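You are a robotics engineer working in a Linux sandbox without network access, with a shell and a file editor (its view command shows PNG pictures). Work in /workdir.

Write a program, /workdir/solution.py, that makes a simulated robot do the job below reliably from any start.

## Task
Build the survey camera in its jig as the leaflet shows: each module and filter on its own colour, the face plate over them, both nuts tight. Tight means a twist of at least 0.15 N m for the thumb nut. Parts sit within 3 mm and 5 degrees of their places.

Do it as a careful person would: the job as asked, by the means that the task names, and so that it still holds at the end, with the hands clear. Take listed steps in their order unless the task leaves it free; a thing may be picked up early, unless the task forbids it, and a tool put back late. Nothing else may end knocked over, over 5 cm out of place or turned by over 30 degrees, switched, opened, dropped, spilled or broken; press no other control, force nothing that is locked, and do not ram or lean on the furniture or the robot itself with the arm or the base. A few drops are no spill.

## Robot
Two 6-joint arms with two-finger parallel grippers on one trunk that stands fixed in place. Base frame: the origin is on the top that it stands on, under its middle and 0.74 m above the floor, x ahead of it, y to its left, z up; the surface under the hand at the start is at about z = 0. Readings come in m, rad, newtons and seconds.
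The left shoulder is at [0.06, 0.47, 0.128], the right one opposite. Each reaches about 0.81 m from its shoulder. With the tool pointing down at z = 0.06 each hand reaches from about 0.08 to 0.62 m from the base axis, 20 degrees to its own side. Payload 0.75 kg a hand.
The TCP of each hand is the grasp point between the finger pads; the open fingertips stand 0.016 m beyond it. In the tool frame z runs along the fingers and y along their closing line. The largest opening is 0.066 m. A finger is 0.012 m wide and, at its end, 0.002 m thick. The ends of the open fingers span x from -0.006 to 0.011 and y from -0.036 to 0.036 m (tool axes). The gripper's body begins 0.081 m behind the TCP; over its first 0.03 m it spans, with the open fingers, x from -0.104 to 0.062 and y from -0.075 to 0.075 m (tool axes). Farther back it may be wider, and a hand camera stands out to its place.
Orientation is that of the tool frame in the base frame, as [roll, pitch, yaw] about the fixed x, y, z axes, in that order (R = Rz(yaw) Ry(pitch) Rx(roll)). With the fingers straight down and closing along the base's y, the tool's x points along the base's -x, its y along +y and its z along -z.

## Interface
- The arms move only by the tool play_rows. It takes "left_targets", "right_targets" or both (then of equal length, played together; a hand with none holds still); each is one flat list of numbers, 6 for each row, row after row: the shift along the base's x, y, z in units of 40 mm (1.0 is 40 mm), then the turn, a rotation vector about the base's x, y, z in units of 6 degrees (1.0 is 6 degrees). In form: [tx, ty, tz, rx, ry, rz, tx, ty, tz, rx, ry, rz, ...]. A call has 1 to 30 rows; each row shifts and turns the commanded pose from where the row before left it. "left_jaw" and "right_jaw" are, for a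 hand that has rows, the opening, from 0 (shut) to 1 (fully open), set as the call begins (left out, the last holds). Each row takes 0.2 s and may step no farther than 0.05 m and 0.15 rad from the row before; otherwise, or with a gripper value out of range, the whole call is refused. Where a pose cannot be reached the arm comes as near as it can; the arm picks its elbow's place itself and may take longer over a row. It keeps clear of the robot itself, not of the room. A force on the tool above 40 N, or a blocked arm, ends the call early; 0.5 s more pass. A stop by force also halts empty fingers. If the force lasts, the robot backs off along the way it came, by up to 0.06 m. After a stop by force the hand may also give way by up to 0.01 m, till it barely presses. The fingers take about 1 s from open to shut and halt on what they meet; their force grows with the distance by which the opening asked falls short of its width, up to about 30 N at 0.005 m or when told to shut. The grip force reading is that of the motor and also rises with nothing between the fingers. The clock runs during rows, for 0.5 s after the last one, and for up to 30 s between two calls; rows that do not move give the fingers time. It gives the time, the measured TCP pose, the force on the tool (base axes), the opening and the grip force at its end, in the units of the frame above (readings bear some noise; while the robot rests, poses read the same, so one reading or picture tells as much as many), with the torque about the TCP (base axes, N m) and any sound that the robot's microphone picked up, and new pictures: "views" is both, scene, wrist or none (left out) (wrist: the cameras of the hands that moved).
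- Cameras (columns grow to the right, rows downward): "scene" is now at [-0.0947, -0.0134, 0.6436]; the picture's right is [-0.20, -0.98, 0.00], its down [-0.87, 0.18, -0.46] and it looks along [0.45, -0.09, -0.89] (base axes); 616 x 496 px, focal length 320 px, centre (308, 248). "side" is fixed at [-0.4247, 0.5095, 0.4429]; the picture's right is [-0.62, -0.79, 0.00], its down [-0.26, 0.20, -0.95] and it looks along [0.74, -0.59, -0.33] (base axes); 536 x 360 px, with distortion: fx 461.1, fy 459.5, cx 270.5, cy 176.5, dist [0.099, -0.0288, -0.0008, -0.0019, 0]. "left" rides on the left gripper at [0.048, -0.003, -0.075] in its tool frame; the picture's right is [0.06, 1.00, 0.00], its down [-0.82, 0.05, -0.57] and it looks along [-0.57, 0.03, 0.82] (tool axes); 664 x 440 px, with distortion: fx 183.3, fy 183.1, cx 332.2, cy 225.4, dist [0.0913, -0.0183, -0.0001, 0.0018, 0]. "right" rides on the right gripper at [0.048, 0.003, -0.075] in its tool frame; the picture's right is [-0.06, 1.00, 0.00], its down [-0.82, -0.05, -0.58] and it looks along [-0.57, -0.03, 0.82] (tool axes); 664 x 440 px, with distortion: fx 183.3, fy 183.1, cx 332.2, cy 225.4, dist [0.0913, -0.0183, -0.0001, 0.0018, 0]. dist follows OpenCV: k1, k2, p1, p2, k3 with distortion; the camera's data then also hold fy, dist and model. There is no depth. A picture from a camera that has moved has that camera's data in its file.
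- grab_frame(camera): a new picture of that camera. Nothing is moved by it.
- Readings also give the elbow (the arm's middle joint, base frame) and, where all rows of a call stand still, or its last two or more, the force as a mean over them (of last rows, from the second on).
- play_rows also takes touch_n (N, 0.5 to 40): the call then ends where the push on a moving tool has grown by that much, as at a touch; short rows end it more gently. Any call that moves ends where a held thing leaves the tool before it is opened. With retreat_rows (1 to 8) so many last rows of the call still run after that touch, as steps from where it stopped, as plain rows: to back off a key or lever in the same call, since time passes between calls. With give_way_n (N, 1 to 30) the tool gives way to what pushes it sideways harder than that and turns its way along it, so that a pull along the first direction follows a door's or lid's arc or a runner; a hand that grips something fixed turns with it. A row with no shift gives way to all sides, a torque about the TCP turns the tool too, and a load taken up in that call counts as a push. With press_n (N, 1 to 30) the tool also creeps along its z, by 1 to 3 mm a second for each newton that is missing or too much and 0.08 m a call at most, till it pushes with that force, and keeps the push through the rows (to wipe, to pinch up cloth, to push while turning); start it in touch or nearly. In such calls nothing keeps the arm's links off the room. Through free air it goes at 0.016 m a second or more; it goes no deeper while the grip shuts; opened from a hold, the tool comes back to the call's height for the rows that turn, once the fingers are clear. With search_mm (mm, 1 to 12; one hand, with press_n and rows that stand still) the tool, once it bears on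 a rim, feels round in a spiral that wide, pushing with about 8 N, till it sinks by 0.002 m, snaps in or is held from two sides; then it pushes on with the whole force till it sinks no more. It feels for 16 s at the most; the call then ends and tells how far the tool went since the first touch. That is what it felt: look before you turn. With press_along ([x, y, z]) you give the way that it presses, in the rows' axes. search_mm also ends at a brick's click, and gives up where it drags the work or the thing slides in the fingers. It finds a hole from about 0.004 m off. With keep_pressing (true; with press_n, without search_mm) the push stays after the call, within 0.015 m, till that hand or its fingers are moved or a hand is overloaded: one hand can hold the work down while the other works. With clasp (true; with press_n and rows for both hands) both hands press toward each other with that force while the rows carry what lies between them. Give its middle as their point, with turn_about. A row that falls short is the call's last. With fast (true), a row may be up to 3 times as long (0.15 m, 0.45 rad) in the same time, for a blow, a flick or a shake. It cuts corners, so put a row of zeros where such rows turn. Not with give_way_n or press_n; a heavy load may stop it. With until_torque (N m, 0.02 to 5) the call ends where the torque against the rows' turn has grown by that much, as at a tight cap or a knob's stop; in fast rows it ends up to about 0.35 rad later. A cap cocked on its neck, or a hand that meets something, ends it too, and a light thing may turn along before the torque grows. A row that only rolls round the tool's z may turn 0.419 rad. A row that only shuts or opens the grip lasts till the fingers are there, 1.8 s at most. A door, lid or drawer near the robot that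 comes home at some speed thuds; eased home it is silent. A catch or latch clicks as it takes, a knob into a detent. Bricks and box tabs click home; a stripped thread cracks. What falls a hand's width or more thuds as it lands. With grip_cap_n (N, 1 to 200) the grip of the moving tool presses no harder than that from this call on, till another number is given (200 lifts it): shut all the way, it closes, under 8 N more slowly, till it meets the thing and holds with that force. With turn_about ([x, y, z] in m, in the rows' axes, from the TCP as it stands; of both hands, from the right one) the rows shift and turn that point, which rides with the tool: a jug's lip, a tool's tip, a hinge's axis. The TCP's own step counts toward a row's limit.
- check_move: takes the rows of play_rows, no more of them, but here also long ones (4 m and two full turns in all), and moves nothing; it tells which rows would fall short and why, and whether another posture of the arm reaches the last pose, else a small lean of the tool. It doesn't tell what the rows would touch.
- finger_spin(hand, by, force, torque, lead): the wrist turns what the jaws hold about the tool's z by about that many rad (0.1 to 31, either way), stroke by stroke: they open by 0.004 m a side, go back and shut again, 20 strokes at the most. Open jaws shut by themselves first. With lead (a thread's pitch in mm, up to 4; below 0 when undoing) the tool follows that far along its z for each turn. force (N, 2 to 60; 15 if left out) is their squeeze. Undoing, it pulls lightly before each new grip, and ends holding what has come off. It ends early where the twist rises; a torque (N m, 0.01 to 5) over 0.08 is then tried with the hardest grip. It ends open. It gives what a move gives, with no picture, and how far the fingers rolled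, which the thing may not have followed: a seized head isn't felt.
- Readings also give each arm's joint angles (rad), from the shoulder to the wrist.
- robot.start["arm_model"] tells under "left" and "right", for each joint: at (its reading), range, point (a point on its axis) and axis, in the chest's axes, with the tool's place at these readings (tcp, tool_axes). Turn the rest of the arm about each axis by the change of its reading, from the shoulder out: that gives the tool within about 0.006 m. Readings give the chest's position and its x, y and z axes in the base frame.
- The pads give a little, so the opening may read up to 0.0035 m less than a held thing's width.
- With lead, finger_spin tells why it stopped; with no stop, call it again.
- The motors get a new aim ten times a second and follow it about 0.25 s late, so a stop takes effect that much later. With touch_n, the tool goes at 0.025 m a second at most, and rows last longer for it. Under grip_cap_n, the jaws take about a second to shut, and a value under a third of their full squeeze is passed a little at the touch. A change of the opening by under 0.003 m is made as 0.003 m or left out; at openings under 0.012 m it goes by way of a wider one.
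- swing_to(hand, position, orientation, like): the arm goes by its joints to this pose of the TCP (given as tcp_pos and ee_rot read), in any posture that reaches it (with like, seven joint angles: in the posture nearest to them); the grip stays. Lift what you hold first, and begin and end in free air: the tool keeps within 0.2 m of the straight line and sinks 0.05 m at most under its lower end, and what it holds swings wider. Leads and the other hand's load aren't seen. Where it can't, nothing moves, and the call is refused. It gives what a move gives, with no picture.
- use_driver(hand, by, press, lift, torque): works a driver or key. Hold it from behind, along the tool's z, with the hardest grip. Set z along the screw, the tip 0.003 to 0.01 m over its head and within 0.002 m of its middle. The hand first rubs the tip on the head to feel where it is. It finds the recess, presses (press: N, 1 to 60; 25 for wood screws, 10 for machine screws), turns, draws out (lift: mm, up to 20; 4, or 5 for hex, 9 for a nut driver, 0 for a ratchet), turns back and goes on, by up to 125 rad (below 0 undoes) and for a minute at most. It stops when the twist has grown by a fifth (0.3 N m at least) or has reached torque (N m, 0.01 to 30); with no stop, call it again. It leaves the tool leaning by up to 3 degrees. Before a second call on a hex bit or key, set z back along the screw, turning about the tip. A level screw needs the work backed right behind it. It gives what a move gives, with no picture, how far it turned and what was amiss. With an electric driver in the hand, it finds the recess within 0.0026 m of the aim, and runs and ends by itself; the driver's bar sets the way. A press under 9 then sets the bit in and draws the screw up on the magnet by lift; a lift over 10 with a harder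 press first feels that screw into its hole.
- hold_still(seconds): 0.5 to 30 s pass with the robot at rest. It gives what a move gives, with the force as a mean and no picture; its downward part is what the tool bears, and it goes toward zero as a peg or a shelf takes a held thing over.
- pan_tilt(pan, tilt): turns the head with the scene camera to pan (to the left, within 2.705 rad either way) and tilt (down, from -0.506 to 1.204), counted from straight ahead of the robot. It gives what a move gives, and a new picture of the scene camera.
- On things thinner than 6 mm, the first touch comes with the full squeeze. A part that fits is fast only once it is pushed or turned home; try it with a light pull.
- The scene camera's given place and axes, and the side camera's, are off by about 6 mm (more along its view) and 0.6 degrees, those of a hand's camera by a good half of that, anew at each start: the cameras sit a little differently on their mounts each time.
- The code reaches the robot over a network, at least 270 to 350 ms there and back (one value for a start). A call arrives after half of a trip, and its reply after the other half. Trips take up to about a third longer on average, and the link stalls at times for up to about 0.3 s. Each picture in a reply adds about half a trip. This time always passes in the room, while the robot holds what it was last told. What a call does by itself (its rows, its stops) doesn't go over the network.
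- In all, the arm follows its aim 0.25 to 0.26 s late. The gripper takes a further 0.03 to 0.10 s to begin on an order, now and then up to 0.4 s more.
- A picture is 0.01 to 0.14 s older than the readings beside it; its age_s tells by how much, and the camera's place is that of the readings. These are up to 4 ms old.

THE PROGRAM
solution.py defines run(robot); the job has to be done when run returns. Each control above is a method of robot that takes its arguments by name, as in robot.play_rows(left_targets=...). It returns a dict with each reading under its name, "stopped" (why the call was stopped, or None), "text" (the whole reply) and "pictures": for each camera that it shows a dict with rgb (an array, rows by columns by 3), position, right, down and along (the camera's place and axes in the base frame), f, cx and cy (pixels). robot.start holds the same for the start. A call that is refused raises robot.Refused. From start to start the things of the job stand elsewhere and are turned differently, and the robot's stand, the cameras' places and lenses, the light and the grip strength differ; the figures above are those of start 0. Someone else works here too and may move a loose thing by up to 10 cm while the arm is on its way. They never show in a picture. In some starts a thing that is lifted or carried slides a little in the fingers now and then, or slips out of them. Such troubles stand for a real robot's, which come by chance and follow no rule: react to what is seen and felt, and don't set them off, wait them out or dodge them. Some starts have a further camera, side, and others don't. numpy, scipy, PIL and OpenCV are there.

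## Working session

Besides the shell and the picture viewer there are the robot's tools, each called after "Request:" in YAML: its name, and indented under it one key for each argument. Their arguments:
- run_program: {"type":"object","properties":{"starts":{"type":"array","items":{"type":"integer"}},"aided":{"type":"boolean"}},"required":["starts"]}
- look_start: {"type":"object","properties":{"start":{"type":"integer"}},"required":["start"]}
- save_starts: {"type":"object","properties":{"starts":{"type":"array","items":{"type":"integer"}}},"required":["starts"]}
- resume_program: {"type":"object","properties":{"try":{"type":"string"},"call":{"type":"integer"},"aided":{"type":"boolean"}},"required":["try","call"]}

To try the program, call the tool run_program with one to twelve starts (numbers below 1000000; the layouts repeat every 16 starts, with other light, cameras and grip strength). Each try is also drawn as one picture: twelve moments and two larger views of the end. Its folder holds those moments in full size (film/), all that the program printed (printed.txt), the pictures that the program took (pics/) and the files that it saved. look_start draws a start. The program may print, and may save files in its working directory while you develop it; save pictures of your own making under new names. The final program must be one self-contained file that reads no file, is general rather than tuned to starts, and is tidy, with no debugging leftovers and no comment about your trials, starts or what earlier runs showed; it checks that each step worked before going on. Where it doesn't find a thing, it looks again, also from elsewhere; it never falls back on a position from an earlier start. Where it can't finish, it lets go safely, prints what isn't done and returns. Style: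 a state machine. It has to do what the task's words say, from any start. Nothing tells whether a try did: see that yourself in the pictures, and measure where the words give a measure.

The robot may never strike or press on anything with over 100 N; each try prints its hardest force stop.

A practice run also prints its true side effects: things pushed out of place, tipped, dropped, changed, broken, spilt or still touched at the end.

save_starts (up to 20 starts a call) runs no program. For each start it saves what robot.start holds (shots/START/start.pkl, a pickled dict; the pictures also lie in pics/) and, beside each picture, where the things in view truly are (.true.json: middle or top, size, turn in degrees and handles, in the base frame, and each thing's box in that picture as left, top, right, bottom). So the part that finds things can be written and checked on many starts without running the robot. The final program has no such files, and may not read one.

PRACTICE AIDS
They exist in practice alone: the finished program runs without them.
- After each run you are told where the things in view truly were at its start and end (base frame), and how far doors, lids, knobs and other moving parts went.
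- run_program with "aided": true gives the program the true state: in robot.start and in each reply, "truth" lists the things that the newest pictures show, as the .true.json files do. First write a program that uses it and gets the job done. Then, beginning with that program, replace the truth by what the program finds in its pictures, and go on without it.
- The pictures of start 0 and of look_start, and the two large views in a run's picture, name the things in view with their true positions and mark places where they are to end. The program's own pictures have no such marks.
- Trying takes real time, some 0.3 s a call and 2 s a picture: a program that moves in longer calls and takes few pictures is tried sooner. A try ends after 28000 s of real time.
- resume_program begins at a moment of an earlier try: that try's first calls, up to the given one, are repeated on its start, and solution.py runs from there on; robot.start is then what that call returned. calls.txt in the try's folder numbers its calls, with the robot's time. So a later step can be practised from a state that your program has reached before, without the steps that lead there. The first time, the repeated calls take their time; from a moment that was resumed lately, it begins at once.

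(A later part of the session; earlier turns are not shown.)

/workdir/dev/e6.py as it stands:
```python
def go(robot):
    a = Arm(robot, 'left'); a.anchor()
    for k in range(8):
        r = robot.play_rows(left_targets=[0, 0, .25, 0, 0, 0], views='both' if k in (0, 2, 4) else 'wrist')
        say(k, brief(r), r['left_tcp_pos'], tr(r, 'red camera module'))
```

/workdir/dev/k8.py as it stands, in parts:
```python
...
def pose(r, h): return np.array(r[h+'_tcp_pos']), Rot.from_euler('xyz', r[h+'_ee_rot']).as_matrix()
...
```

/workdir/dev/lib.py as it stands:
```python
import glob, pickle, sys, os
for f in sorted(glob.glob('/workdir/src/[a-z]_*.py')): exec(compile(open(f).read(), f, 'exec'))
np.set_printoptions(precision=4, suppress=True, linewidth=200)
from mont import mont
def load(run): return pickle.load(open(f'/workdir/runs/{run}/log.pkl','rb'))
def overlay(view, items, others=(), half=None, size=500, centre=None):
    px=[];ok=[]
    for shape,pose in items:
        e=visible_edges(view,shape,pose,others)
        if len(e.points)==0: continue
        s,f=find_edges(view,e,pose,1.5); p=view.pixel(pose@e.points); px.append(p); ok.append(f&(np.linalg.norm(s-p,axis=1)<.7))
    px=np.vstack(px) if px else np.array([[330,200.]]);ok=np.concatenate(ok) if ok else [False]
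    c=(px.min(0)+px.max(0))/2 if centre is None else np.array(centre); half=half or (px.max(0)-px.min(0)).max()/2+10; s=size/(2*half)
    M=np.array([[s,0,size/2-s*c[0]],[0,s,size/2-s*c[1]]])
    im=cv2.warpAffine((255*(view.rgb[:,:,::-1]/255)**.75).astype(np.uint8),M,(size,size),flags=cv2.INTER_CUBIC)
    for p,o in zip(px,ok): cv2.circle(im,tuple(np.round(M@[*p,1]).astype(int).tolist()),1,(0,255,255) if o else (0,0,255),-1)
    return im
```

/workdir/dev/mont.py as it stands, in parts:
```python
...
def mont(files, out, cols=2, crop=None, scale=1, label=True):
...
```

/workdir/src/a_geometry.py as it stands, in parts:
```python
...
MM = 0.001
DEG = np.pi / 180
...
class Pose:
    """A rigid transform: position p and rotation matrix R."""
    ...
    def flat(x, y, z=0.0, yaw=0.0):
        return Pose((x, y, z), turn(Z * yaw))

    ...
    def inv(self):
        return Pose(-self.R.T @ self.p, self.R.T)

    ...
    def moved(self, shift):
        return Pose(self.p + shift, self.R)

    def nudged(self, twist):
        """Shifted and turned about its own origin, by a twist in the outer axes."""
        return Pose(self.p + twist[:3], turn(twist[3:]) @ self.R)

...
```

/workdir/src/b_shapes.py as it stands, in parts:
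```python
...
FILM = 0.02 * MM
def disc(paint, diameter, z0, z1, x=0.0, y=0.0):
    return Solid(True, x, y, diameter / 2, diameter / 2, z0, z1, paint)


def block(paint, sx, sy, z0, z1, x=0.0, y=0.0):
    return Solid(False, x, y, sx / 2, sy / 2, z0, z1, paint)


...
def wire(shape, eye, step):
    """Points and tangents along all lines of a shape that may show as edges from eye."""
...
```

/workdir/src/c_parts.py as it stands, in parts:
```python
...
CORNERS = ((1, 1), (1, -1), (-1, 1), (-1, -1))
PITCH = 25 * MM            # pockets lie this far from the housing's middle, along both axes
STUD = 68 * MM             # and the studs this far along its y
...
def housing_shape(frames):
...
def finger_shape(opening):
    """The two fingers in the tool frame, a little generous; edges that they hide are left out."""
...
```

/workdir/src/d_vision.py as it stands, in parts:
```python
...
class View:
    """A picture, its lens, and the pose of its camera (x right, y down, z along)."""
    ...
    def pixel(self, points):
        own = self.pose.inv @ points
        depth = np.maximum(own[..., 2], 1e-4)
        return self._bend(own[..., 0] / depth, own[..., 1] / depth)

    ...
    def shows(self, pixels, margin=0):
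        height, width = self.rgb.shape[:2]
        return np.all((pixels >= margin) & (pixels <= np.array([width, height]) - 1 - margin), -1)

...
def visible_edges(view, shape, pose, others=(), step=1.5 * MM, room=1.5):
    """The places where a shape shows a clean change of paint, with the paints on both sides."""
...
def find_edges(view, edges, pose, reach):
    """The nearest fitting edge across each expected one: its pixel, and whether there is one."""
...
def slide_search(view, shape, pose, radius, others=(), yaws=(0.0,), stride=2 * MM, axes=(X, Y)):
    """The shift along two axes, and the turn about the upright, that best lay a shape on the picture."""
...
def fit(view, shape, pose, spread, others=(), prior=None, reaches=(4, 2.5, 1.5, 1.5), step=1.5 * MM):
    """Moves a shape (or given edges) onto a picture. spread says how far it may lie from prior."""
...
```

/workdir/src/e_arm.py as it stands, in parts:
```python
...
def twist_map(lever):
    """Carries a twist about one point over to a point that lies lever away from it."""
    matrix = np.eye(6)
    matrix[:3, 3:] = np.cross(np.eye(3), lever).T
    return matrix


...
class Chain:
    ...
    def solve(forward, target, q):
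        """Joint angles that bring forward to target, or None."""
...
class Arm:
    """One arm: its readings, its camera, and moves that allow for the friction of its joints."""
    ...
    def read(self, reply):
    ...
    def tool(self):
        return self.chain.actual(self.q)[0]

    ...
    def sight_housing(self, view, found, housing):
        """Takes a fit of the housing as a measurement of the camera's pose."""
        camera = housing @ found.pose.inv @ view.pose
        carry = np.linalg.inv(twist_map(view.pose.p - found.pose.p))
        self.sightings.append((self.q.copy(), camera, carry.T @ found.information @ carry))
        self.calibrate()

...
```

View /workdir/view/a.png

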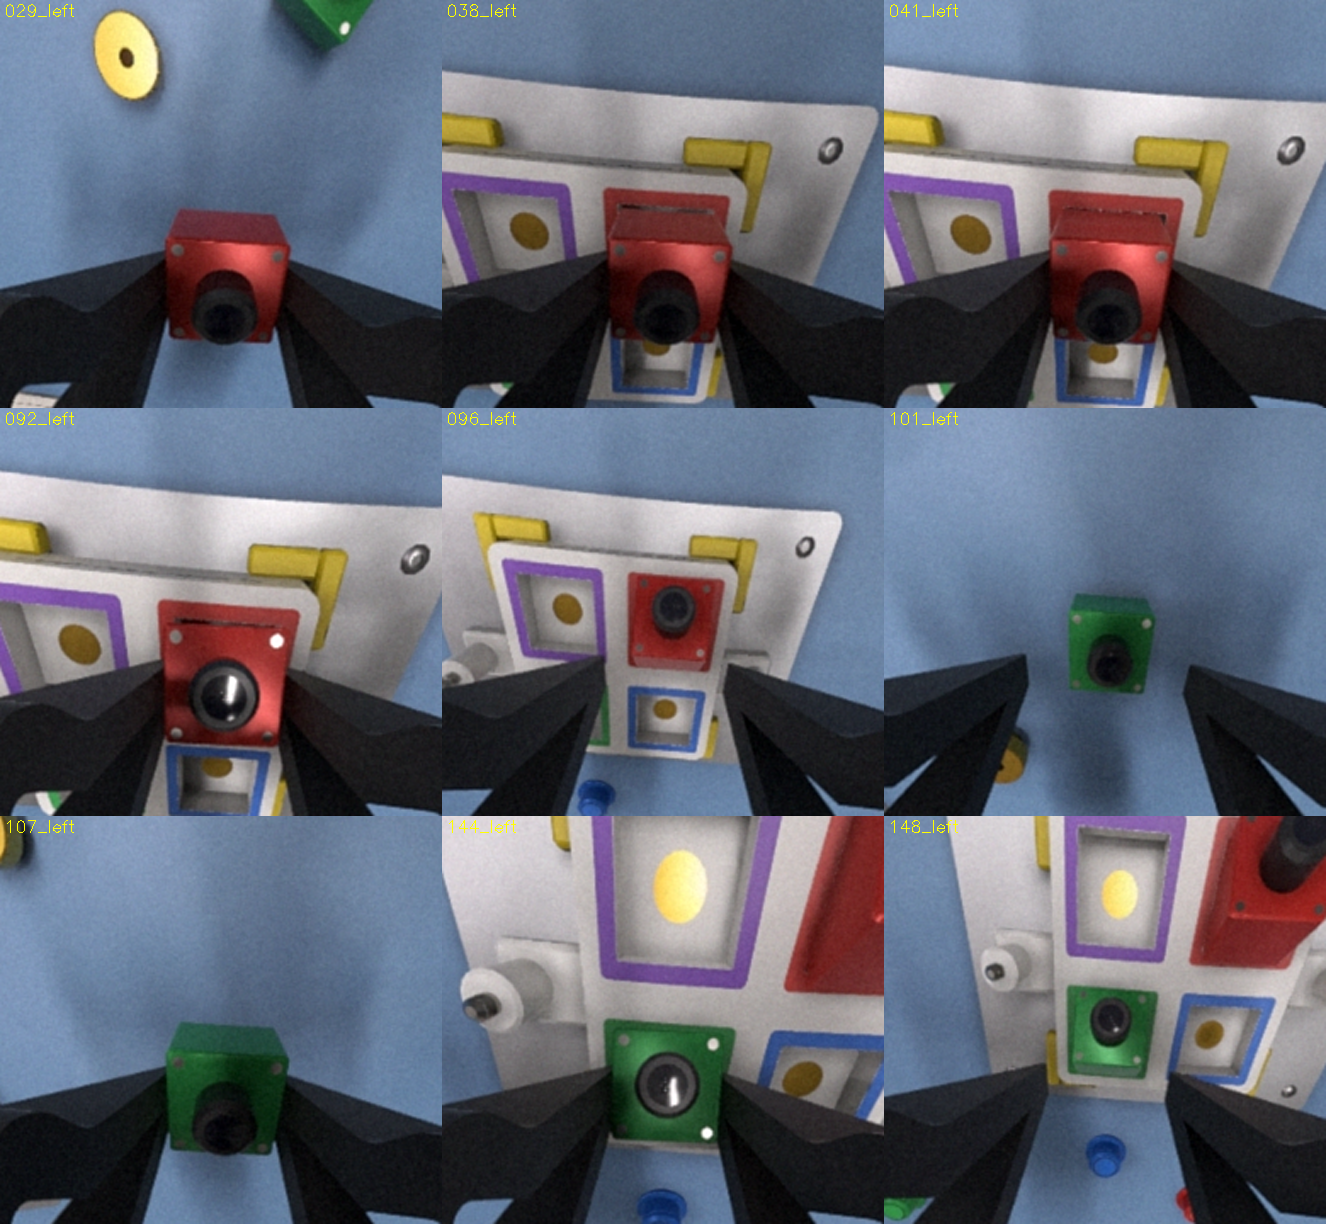

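```bash
cd /workdir && cat dev/d1.py; cat dev/e3.py; python3 - <<'E'
import json,glob
for t in json.load(open(glob.glob('/workdir/shots/4/pics/*scene.true.json')[0]))['things']:
    if 'housing' in t['name'] or 'plate' in t['name'] or 'nut' in t['name']: print(t)
E
```

```text
from lib import *
from scipy.optimize import least_squares
L={t:r['pictures'][h] for t,h,p,R,r in load('003_start1') if r.get('pictures')}
def module(d): 
    w,h,b,top,s,sd=d
    return [block('blue',w,w,0,h),disc('black',b,h,top)]+[disc('grey',sd,h,h+FILM,i*s,j*s) for i in(-1,1) for j in(-1,1)]
def filt(c):
    return lambda d:[disc(c,d[0],0,d[1]),disc(c,d[2],d[1],d[3]),disc(c,d[4],d[3],d[5])]
def nut(d): return [disc('gold',d[0],d[1],d[2]),disc('gold',d[3],0,d[1]),disc('black',d[4],d[2],d[2]+FILM)]
def plate(d): return [block('black',d[0],d[1],0,d[2])]+[disc('hole',d[3],-FILM,d[2]+FILM,i*d[4],j*d[4]) for i in(-1,1) for j in(-1,1)]+[disc('hole',d[5],-FILM,d[2]+FILM,i*d[6],0) for i in(-1,1)]+[block('black',d[7],d[7],d[2],d[8]),disc('red',d[9],d[8],d[8]+FILM)]
def solve(name,mk,d0,sd,obs,tilt=.01):
    d0=np.array(d0)*MM; sd=np.array(sd)*MM; d=d0.copy(); poses=[];V=[]
    for t,p in obs:
        v=View(L[t]); best=None
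        v.pose=v.pose.nudged(np.r_[0,0,.004,np.radians([1.2,.55,2.17])]) if t[0] in 'HMNs' else v.pose
        for dx in np.arange(-12,13,4)*MM:
            for dy in np.arange(-12,13,4)*MM:
                f=fit(v,mk(d),p.moved([dx,dy,0]),[.01,.01,.004,tilt,tilt,.1],reaches=(4,2.5,1.5),step=2*MM)
                if best is None or f.count>best.count: best=f
        poses.append(best.pose); V.append(v)
    for it in range(8):
        E=[]
        for v,p in zip(V,poses):
            eye=p.inv@v.pose.p; pts,_=wire(mk(d),eye,MM); e=visible_edges(v,mk(d),p,step=MM); s,f=find_edges(v,e,p,2 if it<4 else 1.5)
            idx=[np.argmin(np.linalg.norm(pts-q,axis=1)) for q in e.points]; G=[]
            for k in range(len(d)):
                for eps in(1e-8,-1e-8):
                    dd=d.copy(); dd[k]+=eps; w=wire(mk(dd),eye,MM)[0]
                    if len(w)==len(pts) and np.abs(w-pts).max()<1e-6: G.append((w-pts)[idx]/eps); break
                else: G.append(0*pts[idx])
            E.append((e,s,f,np.array(G)))
        def res(x):
            o=[(d+x[:len(d)]-d0)/sd*.3]
            for j,(v,p,(e,s,f,G)) in enumerate(zip(V,poses,E)):
                tw=x[len(d)+6*j:len(d)+6*j+6]; q=p.nudged(tw)
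                o.append(np.sum((v.pixel(q@(e.points+np.tensordot(x[:len(d)],G,1)))-s)*e.normals,1)[f]); o.append(q.R[:2,2]/tilt*.3); o.append(tw[5:]*10)
            return np.concatenate(o)
        o=least_squares(res,np.zeros(len(d)+6*len(V)),loss='soft_l1',f_scale=.3,x_scale=1e-3)
        poses=[p.nudged(o.x[len(d)+6*j:len(d)+6*j+6]) for j,p in enumerate(poses)]; d=d+o.x[:len(d)]+1e-7
    print(name,np.round(d*1000,2),'res',np.median(np.abs(o.fun)).round(2),[np.round(p.p*1000,1) for p in poses])
    return [overlay(v,[(mk(d),p)],size=330) for v,p in zip(V,poses)]
ims=[]
m=Pose.flat(.282,.289,0,-112*DEG)
ims+=solve('module',module,[30,26,16,39,12,3],[.01,3,3,1,2,1],[(t,m) for t in('M.04','M.1','H.085','N.035')])
f=Pose.flat(.28,-.009); ims+=solve('filter',filt('purple'),[29,2,22,16.5,19,18.5],[.01,1,3,2,2,1],[(t,f) for t in('H.085','H.13')])
f=Pose.flat(.182,-.06); ims+=solve('filter',filt('blue'),[29,2,22,16.5,19,18.5],[.01,1,3,2,2,1],[(t,f) for t in('F.1','F.035')],.05)
n=Pose.flat(.33,.357); ims+=solve('nut',nut,[24,11,22,13,5],[.01,3,.3,3,2],[(t,n) for t in('N.035','N.1','H.085','M.1')])
p=Pose.flat(.186,-.289,0,-124*DEG); ims+=solve('plate',plate,[156,92,3,25,25,7,68,14,25,9],[.01,1,2,3,1,2,1,3,1,2],[(t,p) for t in('P.12','P.05','P.05b')],.05)
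mont(ims,'/workdir/view/a.png',4)
def run(robot):
    A = {h: Arm(robot, h) for h in ('left', 'right')}
    H = np.array(truth(robot.start, 'camera housing')[0]['centre'])
    home = {'left': [0.3, 0.47, 0.25], 'right': [0.3, -0.47, 0.25]}
    def swing(h, p, R, tag=''):
        a = A[h]
        r = robot.swing_to(hand=h, position=[float(x) for x in p], orientation=[float(x) for x in Rot.from_matrix(R).as_euler('xyz')])
        a.p, a.R = np.array(p, float), R
        say('swing', r['time'], pose(r, h)[0]-a.p, np.degrees(rv(pose(r, h)[1]@R.T)))
        LOG.append(('swing', h, a.p.copy(), R.copy(), r))
    for h in A:
        A[h].go(home[h], DOWN); swing(h, home[h], DOWN)
    r = robot.pan_tilt(pan=0.0, tilt=1.1); LOG.append(('scene', None, None, None, r))
    for h, s in (('left', 1), ('right', -1)):
        a = A[h]; K = Kin(robot.start, h); sh = np.array([0.06, 0.47*s])
        for dx, dy, z, yaw, tilt in [(0, 0.2, 0.2, 0, 0), (0, 0.02, 0.11, 0, 0), (0, 0.03, 0.11, -90, 0), (-0.02, 0.03, 0.11, -160, 0), (0, 0.03, 0.11, -90, 25), (0, 0.03, 0.11, -45, 0), (0, 0.02, 0.12, 60, 0), (-0.08, 0.03, 0.10, 0, 0),
                                     (-0.12, 0.15, 0.14, -30, 0), (0.06, 0.2, 0.14, -90, 0), (-0.05, 0.22, 0.17, -70, 0), (0.02, 0.02, 0.2, 0, 0)]:
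            p = np.array([H[0]+dx, H[1]+s*dy, z]); d = p[:2]-sh; n = np.linalg.norm(d)
            if n > 0.53: p[:2] = sh+d*0.53/n
            a.go(p, Rz(np.radians(yaw*s))@Ry(-np.radians(tilt))@DOWN, views='wrist', tag='v', still=1)
        a.go([H[0]-0.02, s*0.3, 0.2], DOWN)
        for j in (1, 0.7, 0.5, 0.25, 0, 1):
            a.go(a.p, jaw=j, still=6, views='wrist', tag='jaw')
        a.go(home[h], DOWN)
    save()
{'name': 'face plate', 'centre': [0.253, -0.362, 0.013], 'size': [0.156, 0.092, 0.025], 'yaw': 11.0, 'tilt': 0, 'foot_top_z': [0.0, 0.025], 'box': [437, 226, 502, 291]}
{'name': 'thumb nut', 'centre': [0.284, 0.202, 0.011], 'size': [0.024, 0.024, 0.022], 'yaw': 61.0, 'tilt': 0, 'foot_top_z': [0.0, 0.022], 'box': [216, 235, 227, 247]}
{'name': 'thumb nut', 'centre': [0.158, 0.188, 0.011], 'size': [0.024, 0.024, 0.022], 'yaw': 167.0, 'tilt': 0, 'foot_top_z': [0.0, 0.022], 'box': [213, 286, 226, 298]}
{'name': 'camera housing', 'centre': [0.288, 0.02, 0.032], 'size': [0.154, 0.1, 0.047], 'yaw': -90.0, 'tilt': 0, 'foot_top_z': [0.008, 0.055], 'box': [266, 218, 334, 261]}
```

```bash
cd /workdir && cat > dev/ba_prep.py <<'E'
from lib import *
import json
class Fake:
    def __init__(s, n): s.start = pickle.load(open(f'/workdir/shots/{n}/start.pkl','rb'))
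HS = housing_shape(('blue', 'green', 'red', 'purple'))
out=[]
for n in (0,4,7):
    L=load(f'005_start{n}'); rb=Fake(n); things={}
    for l in L:
        for t in l[-1].get('truth') or []:
            key=t['name']
            if key=='thumb nut': key+=str(t['centre'][:2])
            things.setdefault(key,t)
    H=Pose.flat(*things['camera housing']['centre'][:2])
    for h in ('left','right'):
        a=Arm(rb,h); R=[l[-1] for l in L if l[0]=='v' and l[1]==h]
        for k in (1,2,3,5,6,4,7,11,10,9,8,0):
            a.read(R[k]); v=a.view; v.pose=a.tool@a.mount
            p,sc=slide_search(v,HS,H,.03 if len(a.sightings)<2 else .012,[(finger_shape(.066),a.tool)])
            f=fit(v,HS,p,[.02]*3+[.1]*3,[(finger_shape(.066),a.tool)],reaches=(5,4,3,2,1.5,1.5))
            print(n,h,k,round(sc,2),round(f.share,2),f.count)
            if f.share>.7 and f.count>150: a.sight_housing(v,f,H)
        for r in R:
            a.read(r); v=a.view; cam=a.tool@a.mount
            out.append((n,h,r['pictures'][h],cam.p,cam.R,a.tool.p,a.tool.R,things))
pickle.dump(out,open('ba.pkl','wb'))
E
cd dev && time python3 ba_prep.py | awk '{printf "%s | ", $0} NR%6==0 {print ""}'
```

```text
0 left 1 0.41 0.96 466 | 0 left 2 0.67 0.92 644 | 0 left 3 0.79 0.96 550 | 0 left 5 0.76 0.98 558 | 0 left 6 0.87 0.97 565 | 0 left 4 0.62 0.87 559 | 
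0 left 7 0.71 0.96 571 | 0 left 11 0.68 0.99 698 | 0 left 10 0.37 0.72 493 | 0 left 9 0.4 0.75 546 | 0 left 8 0.46 0.82 560 | 0 left 0 0.74 0.97 714 | 
0 right 1 0.73 0.98 643 | 0 right 2 0.8 0.98 718 | 0 right 3 0.8 0.96 618 | 0 right 5 0.8 0.97 644 | 0 right 6 0.79 0.96 709 | 0 right 4 0.83 0.97 712 | 
0 right 7 0.77 0.97 572 | 0 right 11 0.71 0.96 705 | 0 right 10 0.4 0.79 509 | 0 right 9 0.5 0.81 520 | 0 right 8 0.46 0.89 595 | 0 right 0 0.77 0.96 710 | 
4 left 1 0.58 0.96 654 | 4 left 2 0.69 0.96 708 | 4 left 3 0.77 0.94 598 | 4 left 5 0.83 0.97 625 | 4 left 6 0.84 0.95 690 | 4 left 4 0.75 0.96 703 | 
4 left 7 0.79 0.97 528 | 4 left 11 0.76 0.95 702 | 4 left 10 0.4 0.78 503 | 4 left 9 0.43 0.82 526 | 4 left 8 0.53 0.85 557 | 4 left 0 0.78 0.98 708 | 
4 right 1 0.38 0.97 642 | 4 right 2 0.74 0.97 686 | 4 right 3 0.75 0.96 641 | 4 right 5 0.76 0.97 660 | 4 right 6 0.77 0.95 697 | 4 right 4 0.78 0.96 708 | 
4 right 7 0.68 0.98 564 | 4 right 11 0.64 0.98 718 | 4 right 10 0.35 0.74 460 | 4 right 9 0.44 0.79 503 | 4 right 8 0.45 0.82 527 | 4 right 0 0.74 0.96 706 | 
7 left 1 0.25 0.94 633 | 7 left 2 0.67 0.96 695 | 7 left 3 0.77 0.94 558 | 7 left 5 0.84 0.95 569 | 7 left 6 0.85 0.97 684 | 7 left 4 0.66 0.95 696 | 
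7 left 7 0.85 0.94 405 | 7 left 11 0.78 0.96 709 | 7 left 10 0.43 0.83 576 | 7 left 9 0.42 0.87 543 | 7 left 8 0.62 0.96 388 | 7 left 0 0.78 0.95 701 | 
7 right 1 0.7 0.96 683 | 7 right 2 0.75 0.93 670 | 7 right 3 0.74 0.95 654 | 7 right 5 0.8 0.97 666 | 7 right 6 0.79 0.96 708 | 7 right 4 0.82 0.97 714 | 
7 right 7 0.7 0.94 648 | 7 right 11 0.7 0.98 723 | 7 right 10 0.36 0.78 502 | 7 right 9 0.49 0.86 569 | 7 right 8 0.42 0.86 618 | 7 right 0 0.73 0.96 705 | 
real	0m22.071s
user	0m21.167s
sys	0m1.005s
```

```bash
cd /workdir && cat > dev/ba.py <<'E'
from lib import *
D=pickle.load(open('ba.pkl','rb'))
dims=dict(rim=33,floor=18,outer=39.6,inner=31.2,pitch=25,mw=30,mh=28,mb=16,mtop=38.8,ms=12.2,msd=2.9,ff=29,fh=2,fc=22,fch=16,ft=19,ftop=18.4,nd=24,n0=10,n1=21.8,nc=14,nh=5.5,pl=156,pw=92,ph=3,pd=23.6,psd=6,ps=68,pk=14,pkt=25,pr=10.8,post=46,stud=55)
names=list(dims); d0=np.array([dims[k] for k in names])*MM; d0[0]=.030; d=d0.copy()
sd=np.full(len(d),3*MM); 
for k in ('pitch',): sd[names.index(k)]=.001*MM
def mk(kind,c,d):
    g=dict(zip(names,d))
    if kind=='housing':
        s=[block('white',.1,.1,.008,g['rim'])]
        for (i,j),col in zip(CORNERS,('blue','green','red','purple')):
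            s+=[block(col,g['outer'],g['outer'],g['rim'],g['rim']+FILM,i*g['pitch'],j*g['pitch']),block('hole',g['inner'],g['inner'],g['floor'],g['rim']+2*FILM,i*g['pitch'],j*g['pitch']),disc('gold',.012,g['floor'],g['floor']+FILM,i*g['pitch'],j*g['pitch'])][:2]
        for side in (-1,1): s+=[disc('white',.014,.008,g['post'],0,side*STUD),disc('skip',.005,g['post'],g['stud'],0,side*STUD)]
        return s
    if kind=='module': return [block(c,g['mw'],g['mw'],0,g['mh']),disc('black',g['mb'],g['mh'],g['mtop'])]+[disc('white',g['msd'],g['mh'],g['mh']+FILM,i*g['ms'],j*g['ms']) for i,j in CORNERS]
    if kind=='filter': return [disc(c,g['ff'],0,g['fh']),disc(c,g['fc'],g['fh'],g['fch']),disc(c,g['ft'],g['fch'],g['ftop'])]
    if kind=='nut': return [disc('gold',g['nd'],g['n0'],g['n1']),disc('gold',g['nc'],0,g['n0']),disc('black',g['nh'],g['n1'],g['n1']+FILM)]
    if kind=='plate': return [block('black',g['pl'],g['pw'],0,g['ph']),block('black',g['pk'],g['pk'],g['ph'],g['pkt']),disc('red',g['pr'],g['pkt'],g['pkt']+FILM)]+[disc('hole',g['pd'],-FILM,g['ph']+FILM,i*PITCH,j*PITCH) for i,j in CORNERS]+[disc('hole',g['psd'],-FILM,g['ph']+FILM,i*g['ps'],0) for i in(-1,1)]
objs={}; V=[]
for n,h,pic,cp,cR,tp_,tR,things in D:
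    V.append((n,View(pic,Pose(cp,cR)),Pose(tp_,tR)))
    for k,t in things.items():
        kind=[x for x in ('housing','module','filter','nut','plate') if x in k]
        if kind: objs.setdefault((n,k),[kind[0],k.split()[0],Pose.flat(*t['centre'][:2],0,0 if kind[0]=='housing' else t['yaw']*DEG),t])
# start from a rim 3 mm higher
d[0]=.033
for n,v,t in V: v.pose=v.pose.moved(Z*.003); t.p[2]+=.003
okeys=list(objs); nv=len(V); no=len(okeys); N=6*nv+3*no+len(d)+3; intr=np.zeros(3)
for it in range(8):
    A=np.zeros((N,N)); b=np.zeros(N); reach=3 if it<2 else 2 if it<4 else 1.5; stats={}
    for i,(n,v,tool) in enumerate(V):
        for j,key in enumerate(okeys):
            if key[0]!=n: continue
            kind,c,P,t=objs[key]
            if np.linalg.norm(P.p-v.pose.p)>.3 or not v.shows(v.pixel(P.p),10): continue
            S=mk(kind,c,d); others=[(finger_shape(.066),tool)]
            if v.pixel(P.p)[1]>200: continue
            e=visible_edges(v,S,P,others)
            if len(e.points)<15: continue
            s,f=find_edges(v,e,P,reach)
            if f.mean()<.6: continue
            def miss(P,pts=e.points): return np.sum((v.pixel(P@pts)-s)*e.normals,1)
            r=miss(P); Jo=np.stack([(miss(P.nudged(x*1e-6))-r)/1e-6 for x in np.eye(6)],1)
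            Jc=-Jo@twist_map(P.p-v.pose.p)
            eye=P.inv@v.pose.p; pts=wire(S,eye,1.5*MM)[0]; idx=[np.argmin(np.abs(pts-q).sum(1)) for q in e.points]; Jd=np.zeros((len(r),len(d)))
            for k in range(len(d)):
                for eps in (1e-8,-1e-8):
                    dd=d.copy(); dd[k]+=eps; S2=mk(kind,c,dd)
                    if S2==S: break
                    w=wire(S2,eye,1.5*MM)[0]
                    if len(w)==len(pts) and np.abs(w-pts).max()<1e-6: Jd[:,k]=(miss(P,w[idx])-r)/eps; break
            px=v.pixel(P@e.points); Ji=np.c_[e.normals,np.sum((px-v.centre)*e.normals,1)/183]
            J=np.hstack([Jc,Jo[:,[0,1,5]],Jd,Ji]); cols=np.r_[6*i:6*i+6,6*nv+3*j:6*nv+3*j+3,6*nv+3*no:N]
            w=f/(1+(r/(reach/4))**2)**1.5/.15**2/max(1,f.sum()/25)
            A[np.ix_(cols,cols)]+=J.T@(J*w[:,None]); b[cols]-=J.T@(w*r); stats.setdefault(kind,[]).append(np.median(np.abs(r[f])))
    for i in range(6*nv): A[i,i]+=1/.01**2
    for j,key in enumerate(okeys):
        kind,c,P,t=objs[key]; k=6*nv+3*j
        for m in (0,1): A[k+m,k+m]+=1/.0003**2; b[k+m]+=(t['centre'][m]-P.p[m])/.0003**2
        A[k+2,k+2]+=1/.03**2
    k=6*nv+3*no; A[k:k+len(d),k:k+len(d)]+=np.diag(sd**-2.); b[k:k+len(d)]+=(d0-d)/sd**2
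    A[-3:,-3:]+=np.eye(3)*(1e6 if len(sys.argv)<2 else 1)
    x=np.linalg.solve(A,b); sig=np.sqrt(np.diag(np.linalg.inv(A)))
    for i,(n,v,t) in enumerate(V): v.pose=v.pose.nudged(x[6*i:6*i+6]); v.centre=v.centre+x[-3:-1]; v.focal=v.focal+x[-1]
    for j,key in enumerate(okeys): objs[key][2]=objs[key][2].nudged(np.r_[x[6*nv+3*j:6*nv+3*j+2],0,0,0,x[6*nv+3*j+2]])
    d=d+x[k:k+len(d)]+1e-8; intr+=x[-3:]
    print(it,{k:(len(s),round(np.median(s),2)) for k,s in stats.items()},intr,sig[-3:])
print(' '.join(f'{n}={a*1000:.2f}±{s*1000:.2f}' for n,a,s in zip(names,d,sig[k:])))
print(np.std([objs[k][2].p[:2]-objs[k][3]['centre'][:2] for k in okeys],0)*1000)
E
cd dev && (python3 ba.py > ba0.txt & python3 ba.py free > ba1.txt; wait); tail -n 3 ba0.txt ba1.txt
```

```text
==> ba0.txt <==
7 {'module': (34, np.float64(0.16)), 'nut': (25, np.float64(0.12)), 'housing': (39, np.float64(0.12)), 'filter': (40, np.float64(0.12)), 'plate': (2, np.float64(0.09))} [ 0.0003  0.0004 -0.0003] [0.001 0.001 0.001]
rim=28.55±0.05 floor=18.00±3.00 outer=39.84±0.01 inner=31.32±0.02 pitch=25.00±0.00 mw=29.24±0.02 mh=26.02±0.03 mb=15.56±0.02 mtop=36.78±0.04 ms=11.94±0.01 msd=2.97±0.02 ff=28.74±0.02 fh=2.04±0.05 fc=21.85±0.03 fch=15.67±0.04 ft=17.90±0.18 ftop=18.29±0.10 nd=23.11±0.03 n0=9.26±0.06 n1=21.16±0.05 nc=14.03±0.07 nh=5.06±0.03 pl=156.10±0.23 pw=92.47±0.18 ph=2.77±0.23 pd=23.66±0.09 psd=5.31±0.27 ps=67.93±0.19 pk=13.95±0.68 pkt=25.17±0.32 pr=10.74±0.12 post=46.00±3.00 stud=55.00±3.00
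[0.2021 0.2204]

==> ba1.txt <==
7 {'module': (34, np.float64(0.16)), 'nut': (25, np.float64(0.12)), 'housing': (39, np.float64(0.12)), 'filter': (40, np.float64(0.12)), 'plate': (2, np.float64(0.09))} [ 0.1821  0.3381 -0.3427] [0.0596 0.104  0.1187]
rim=28.54±0.05 floor=18.00±3.00 outer=39.84±0.01 inner=31.31±0.02 pitch=25.00±0.00 mw=29.23±0.02 mh=26.07±0.03 mb=15.56±0.02 mtop=36.82±0.05 ms=11.93±0.01 msd=2.96±0.03 ff=28.71±0.02 fh=2.08±0.05 fc=21.83±0.03 fch=15.72±0.04 ft=17.94±0.18 ftop=18.31±0.10 nd=23.10±0.03 n0=9.27±0.06 n1=21.21±0.05 nc=13.98±0.07 nh=5.07±0.03 pl=156.00±0.23 pw=92.47±0.18 ph=2.72±0.23 pd=23.62±0.09 psd=5.31±0.27 ps=67.86±0.19 pk=13.98±0.67 pkt=25.15±0.31 pr=10.75±0.11 post=46.00±3.00 stud=55.00±3.00
[0.2036 0.2024]
```

```bash
cd /workdir && cat > dev/t.py <<'E'
from lib import *
ims=[]
for n in range(16):
    s=pickle.load(open(f'/workdir/shots/{n}/start.pkl','rb'))
    for cam in ('side','scene'):
      if cam not in s['pictures']: continue
      v=View(s['pictures'][cam])
      for h in ('left','right'):
        T=Pose(s[h+'_tcp_pos'],Rotation.from_euler('xyz',s[h+'_ee_rot']).as_matrix())
        c=v.pixel(T@np.array([0,0,-.08]))
        dist=np.linalg.norm(T.p-v.pose.p)
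        if not v.shows(c,40) or cam=='scene' and dist>.62: continue
        half=v.focal[0]*.17/dist; size=330; k=size/2/half
        M=np.array([[k,0,size/2-k*c[0]],[0,k,size/2-k*c[1]]])
        im=cv2.warpAffine((255*(v.rgb[:,:,::-1]/255)**.55).astype(np.uint8),M,(size,size),flags=cv2.INTER_CUBIC)
        pts,_=wire([block('',.166,.15,-.111,-.081,-.021,0)],np.zeros(3),.006)
        for p in v.pixel(T@pts): cv2.circle(im,tuple(np.round(M@[*p,1]).astype(int).tolist()),1,(0,255,255),-1)
        cv2.putText(im,f'{n} {cam} {h}',(4,16),0,.5,(0,255,255)); ims.append((cam,im))
print(len(ims))
mont([i for c,i in ims if c=='side'][:8]+[i for c,i in ims if c=='scene'][:4],'/workdir/view/a.png',4)
E
cd dev && python3 t.py
```

```text
39
```

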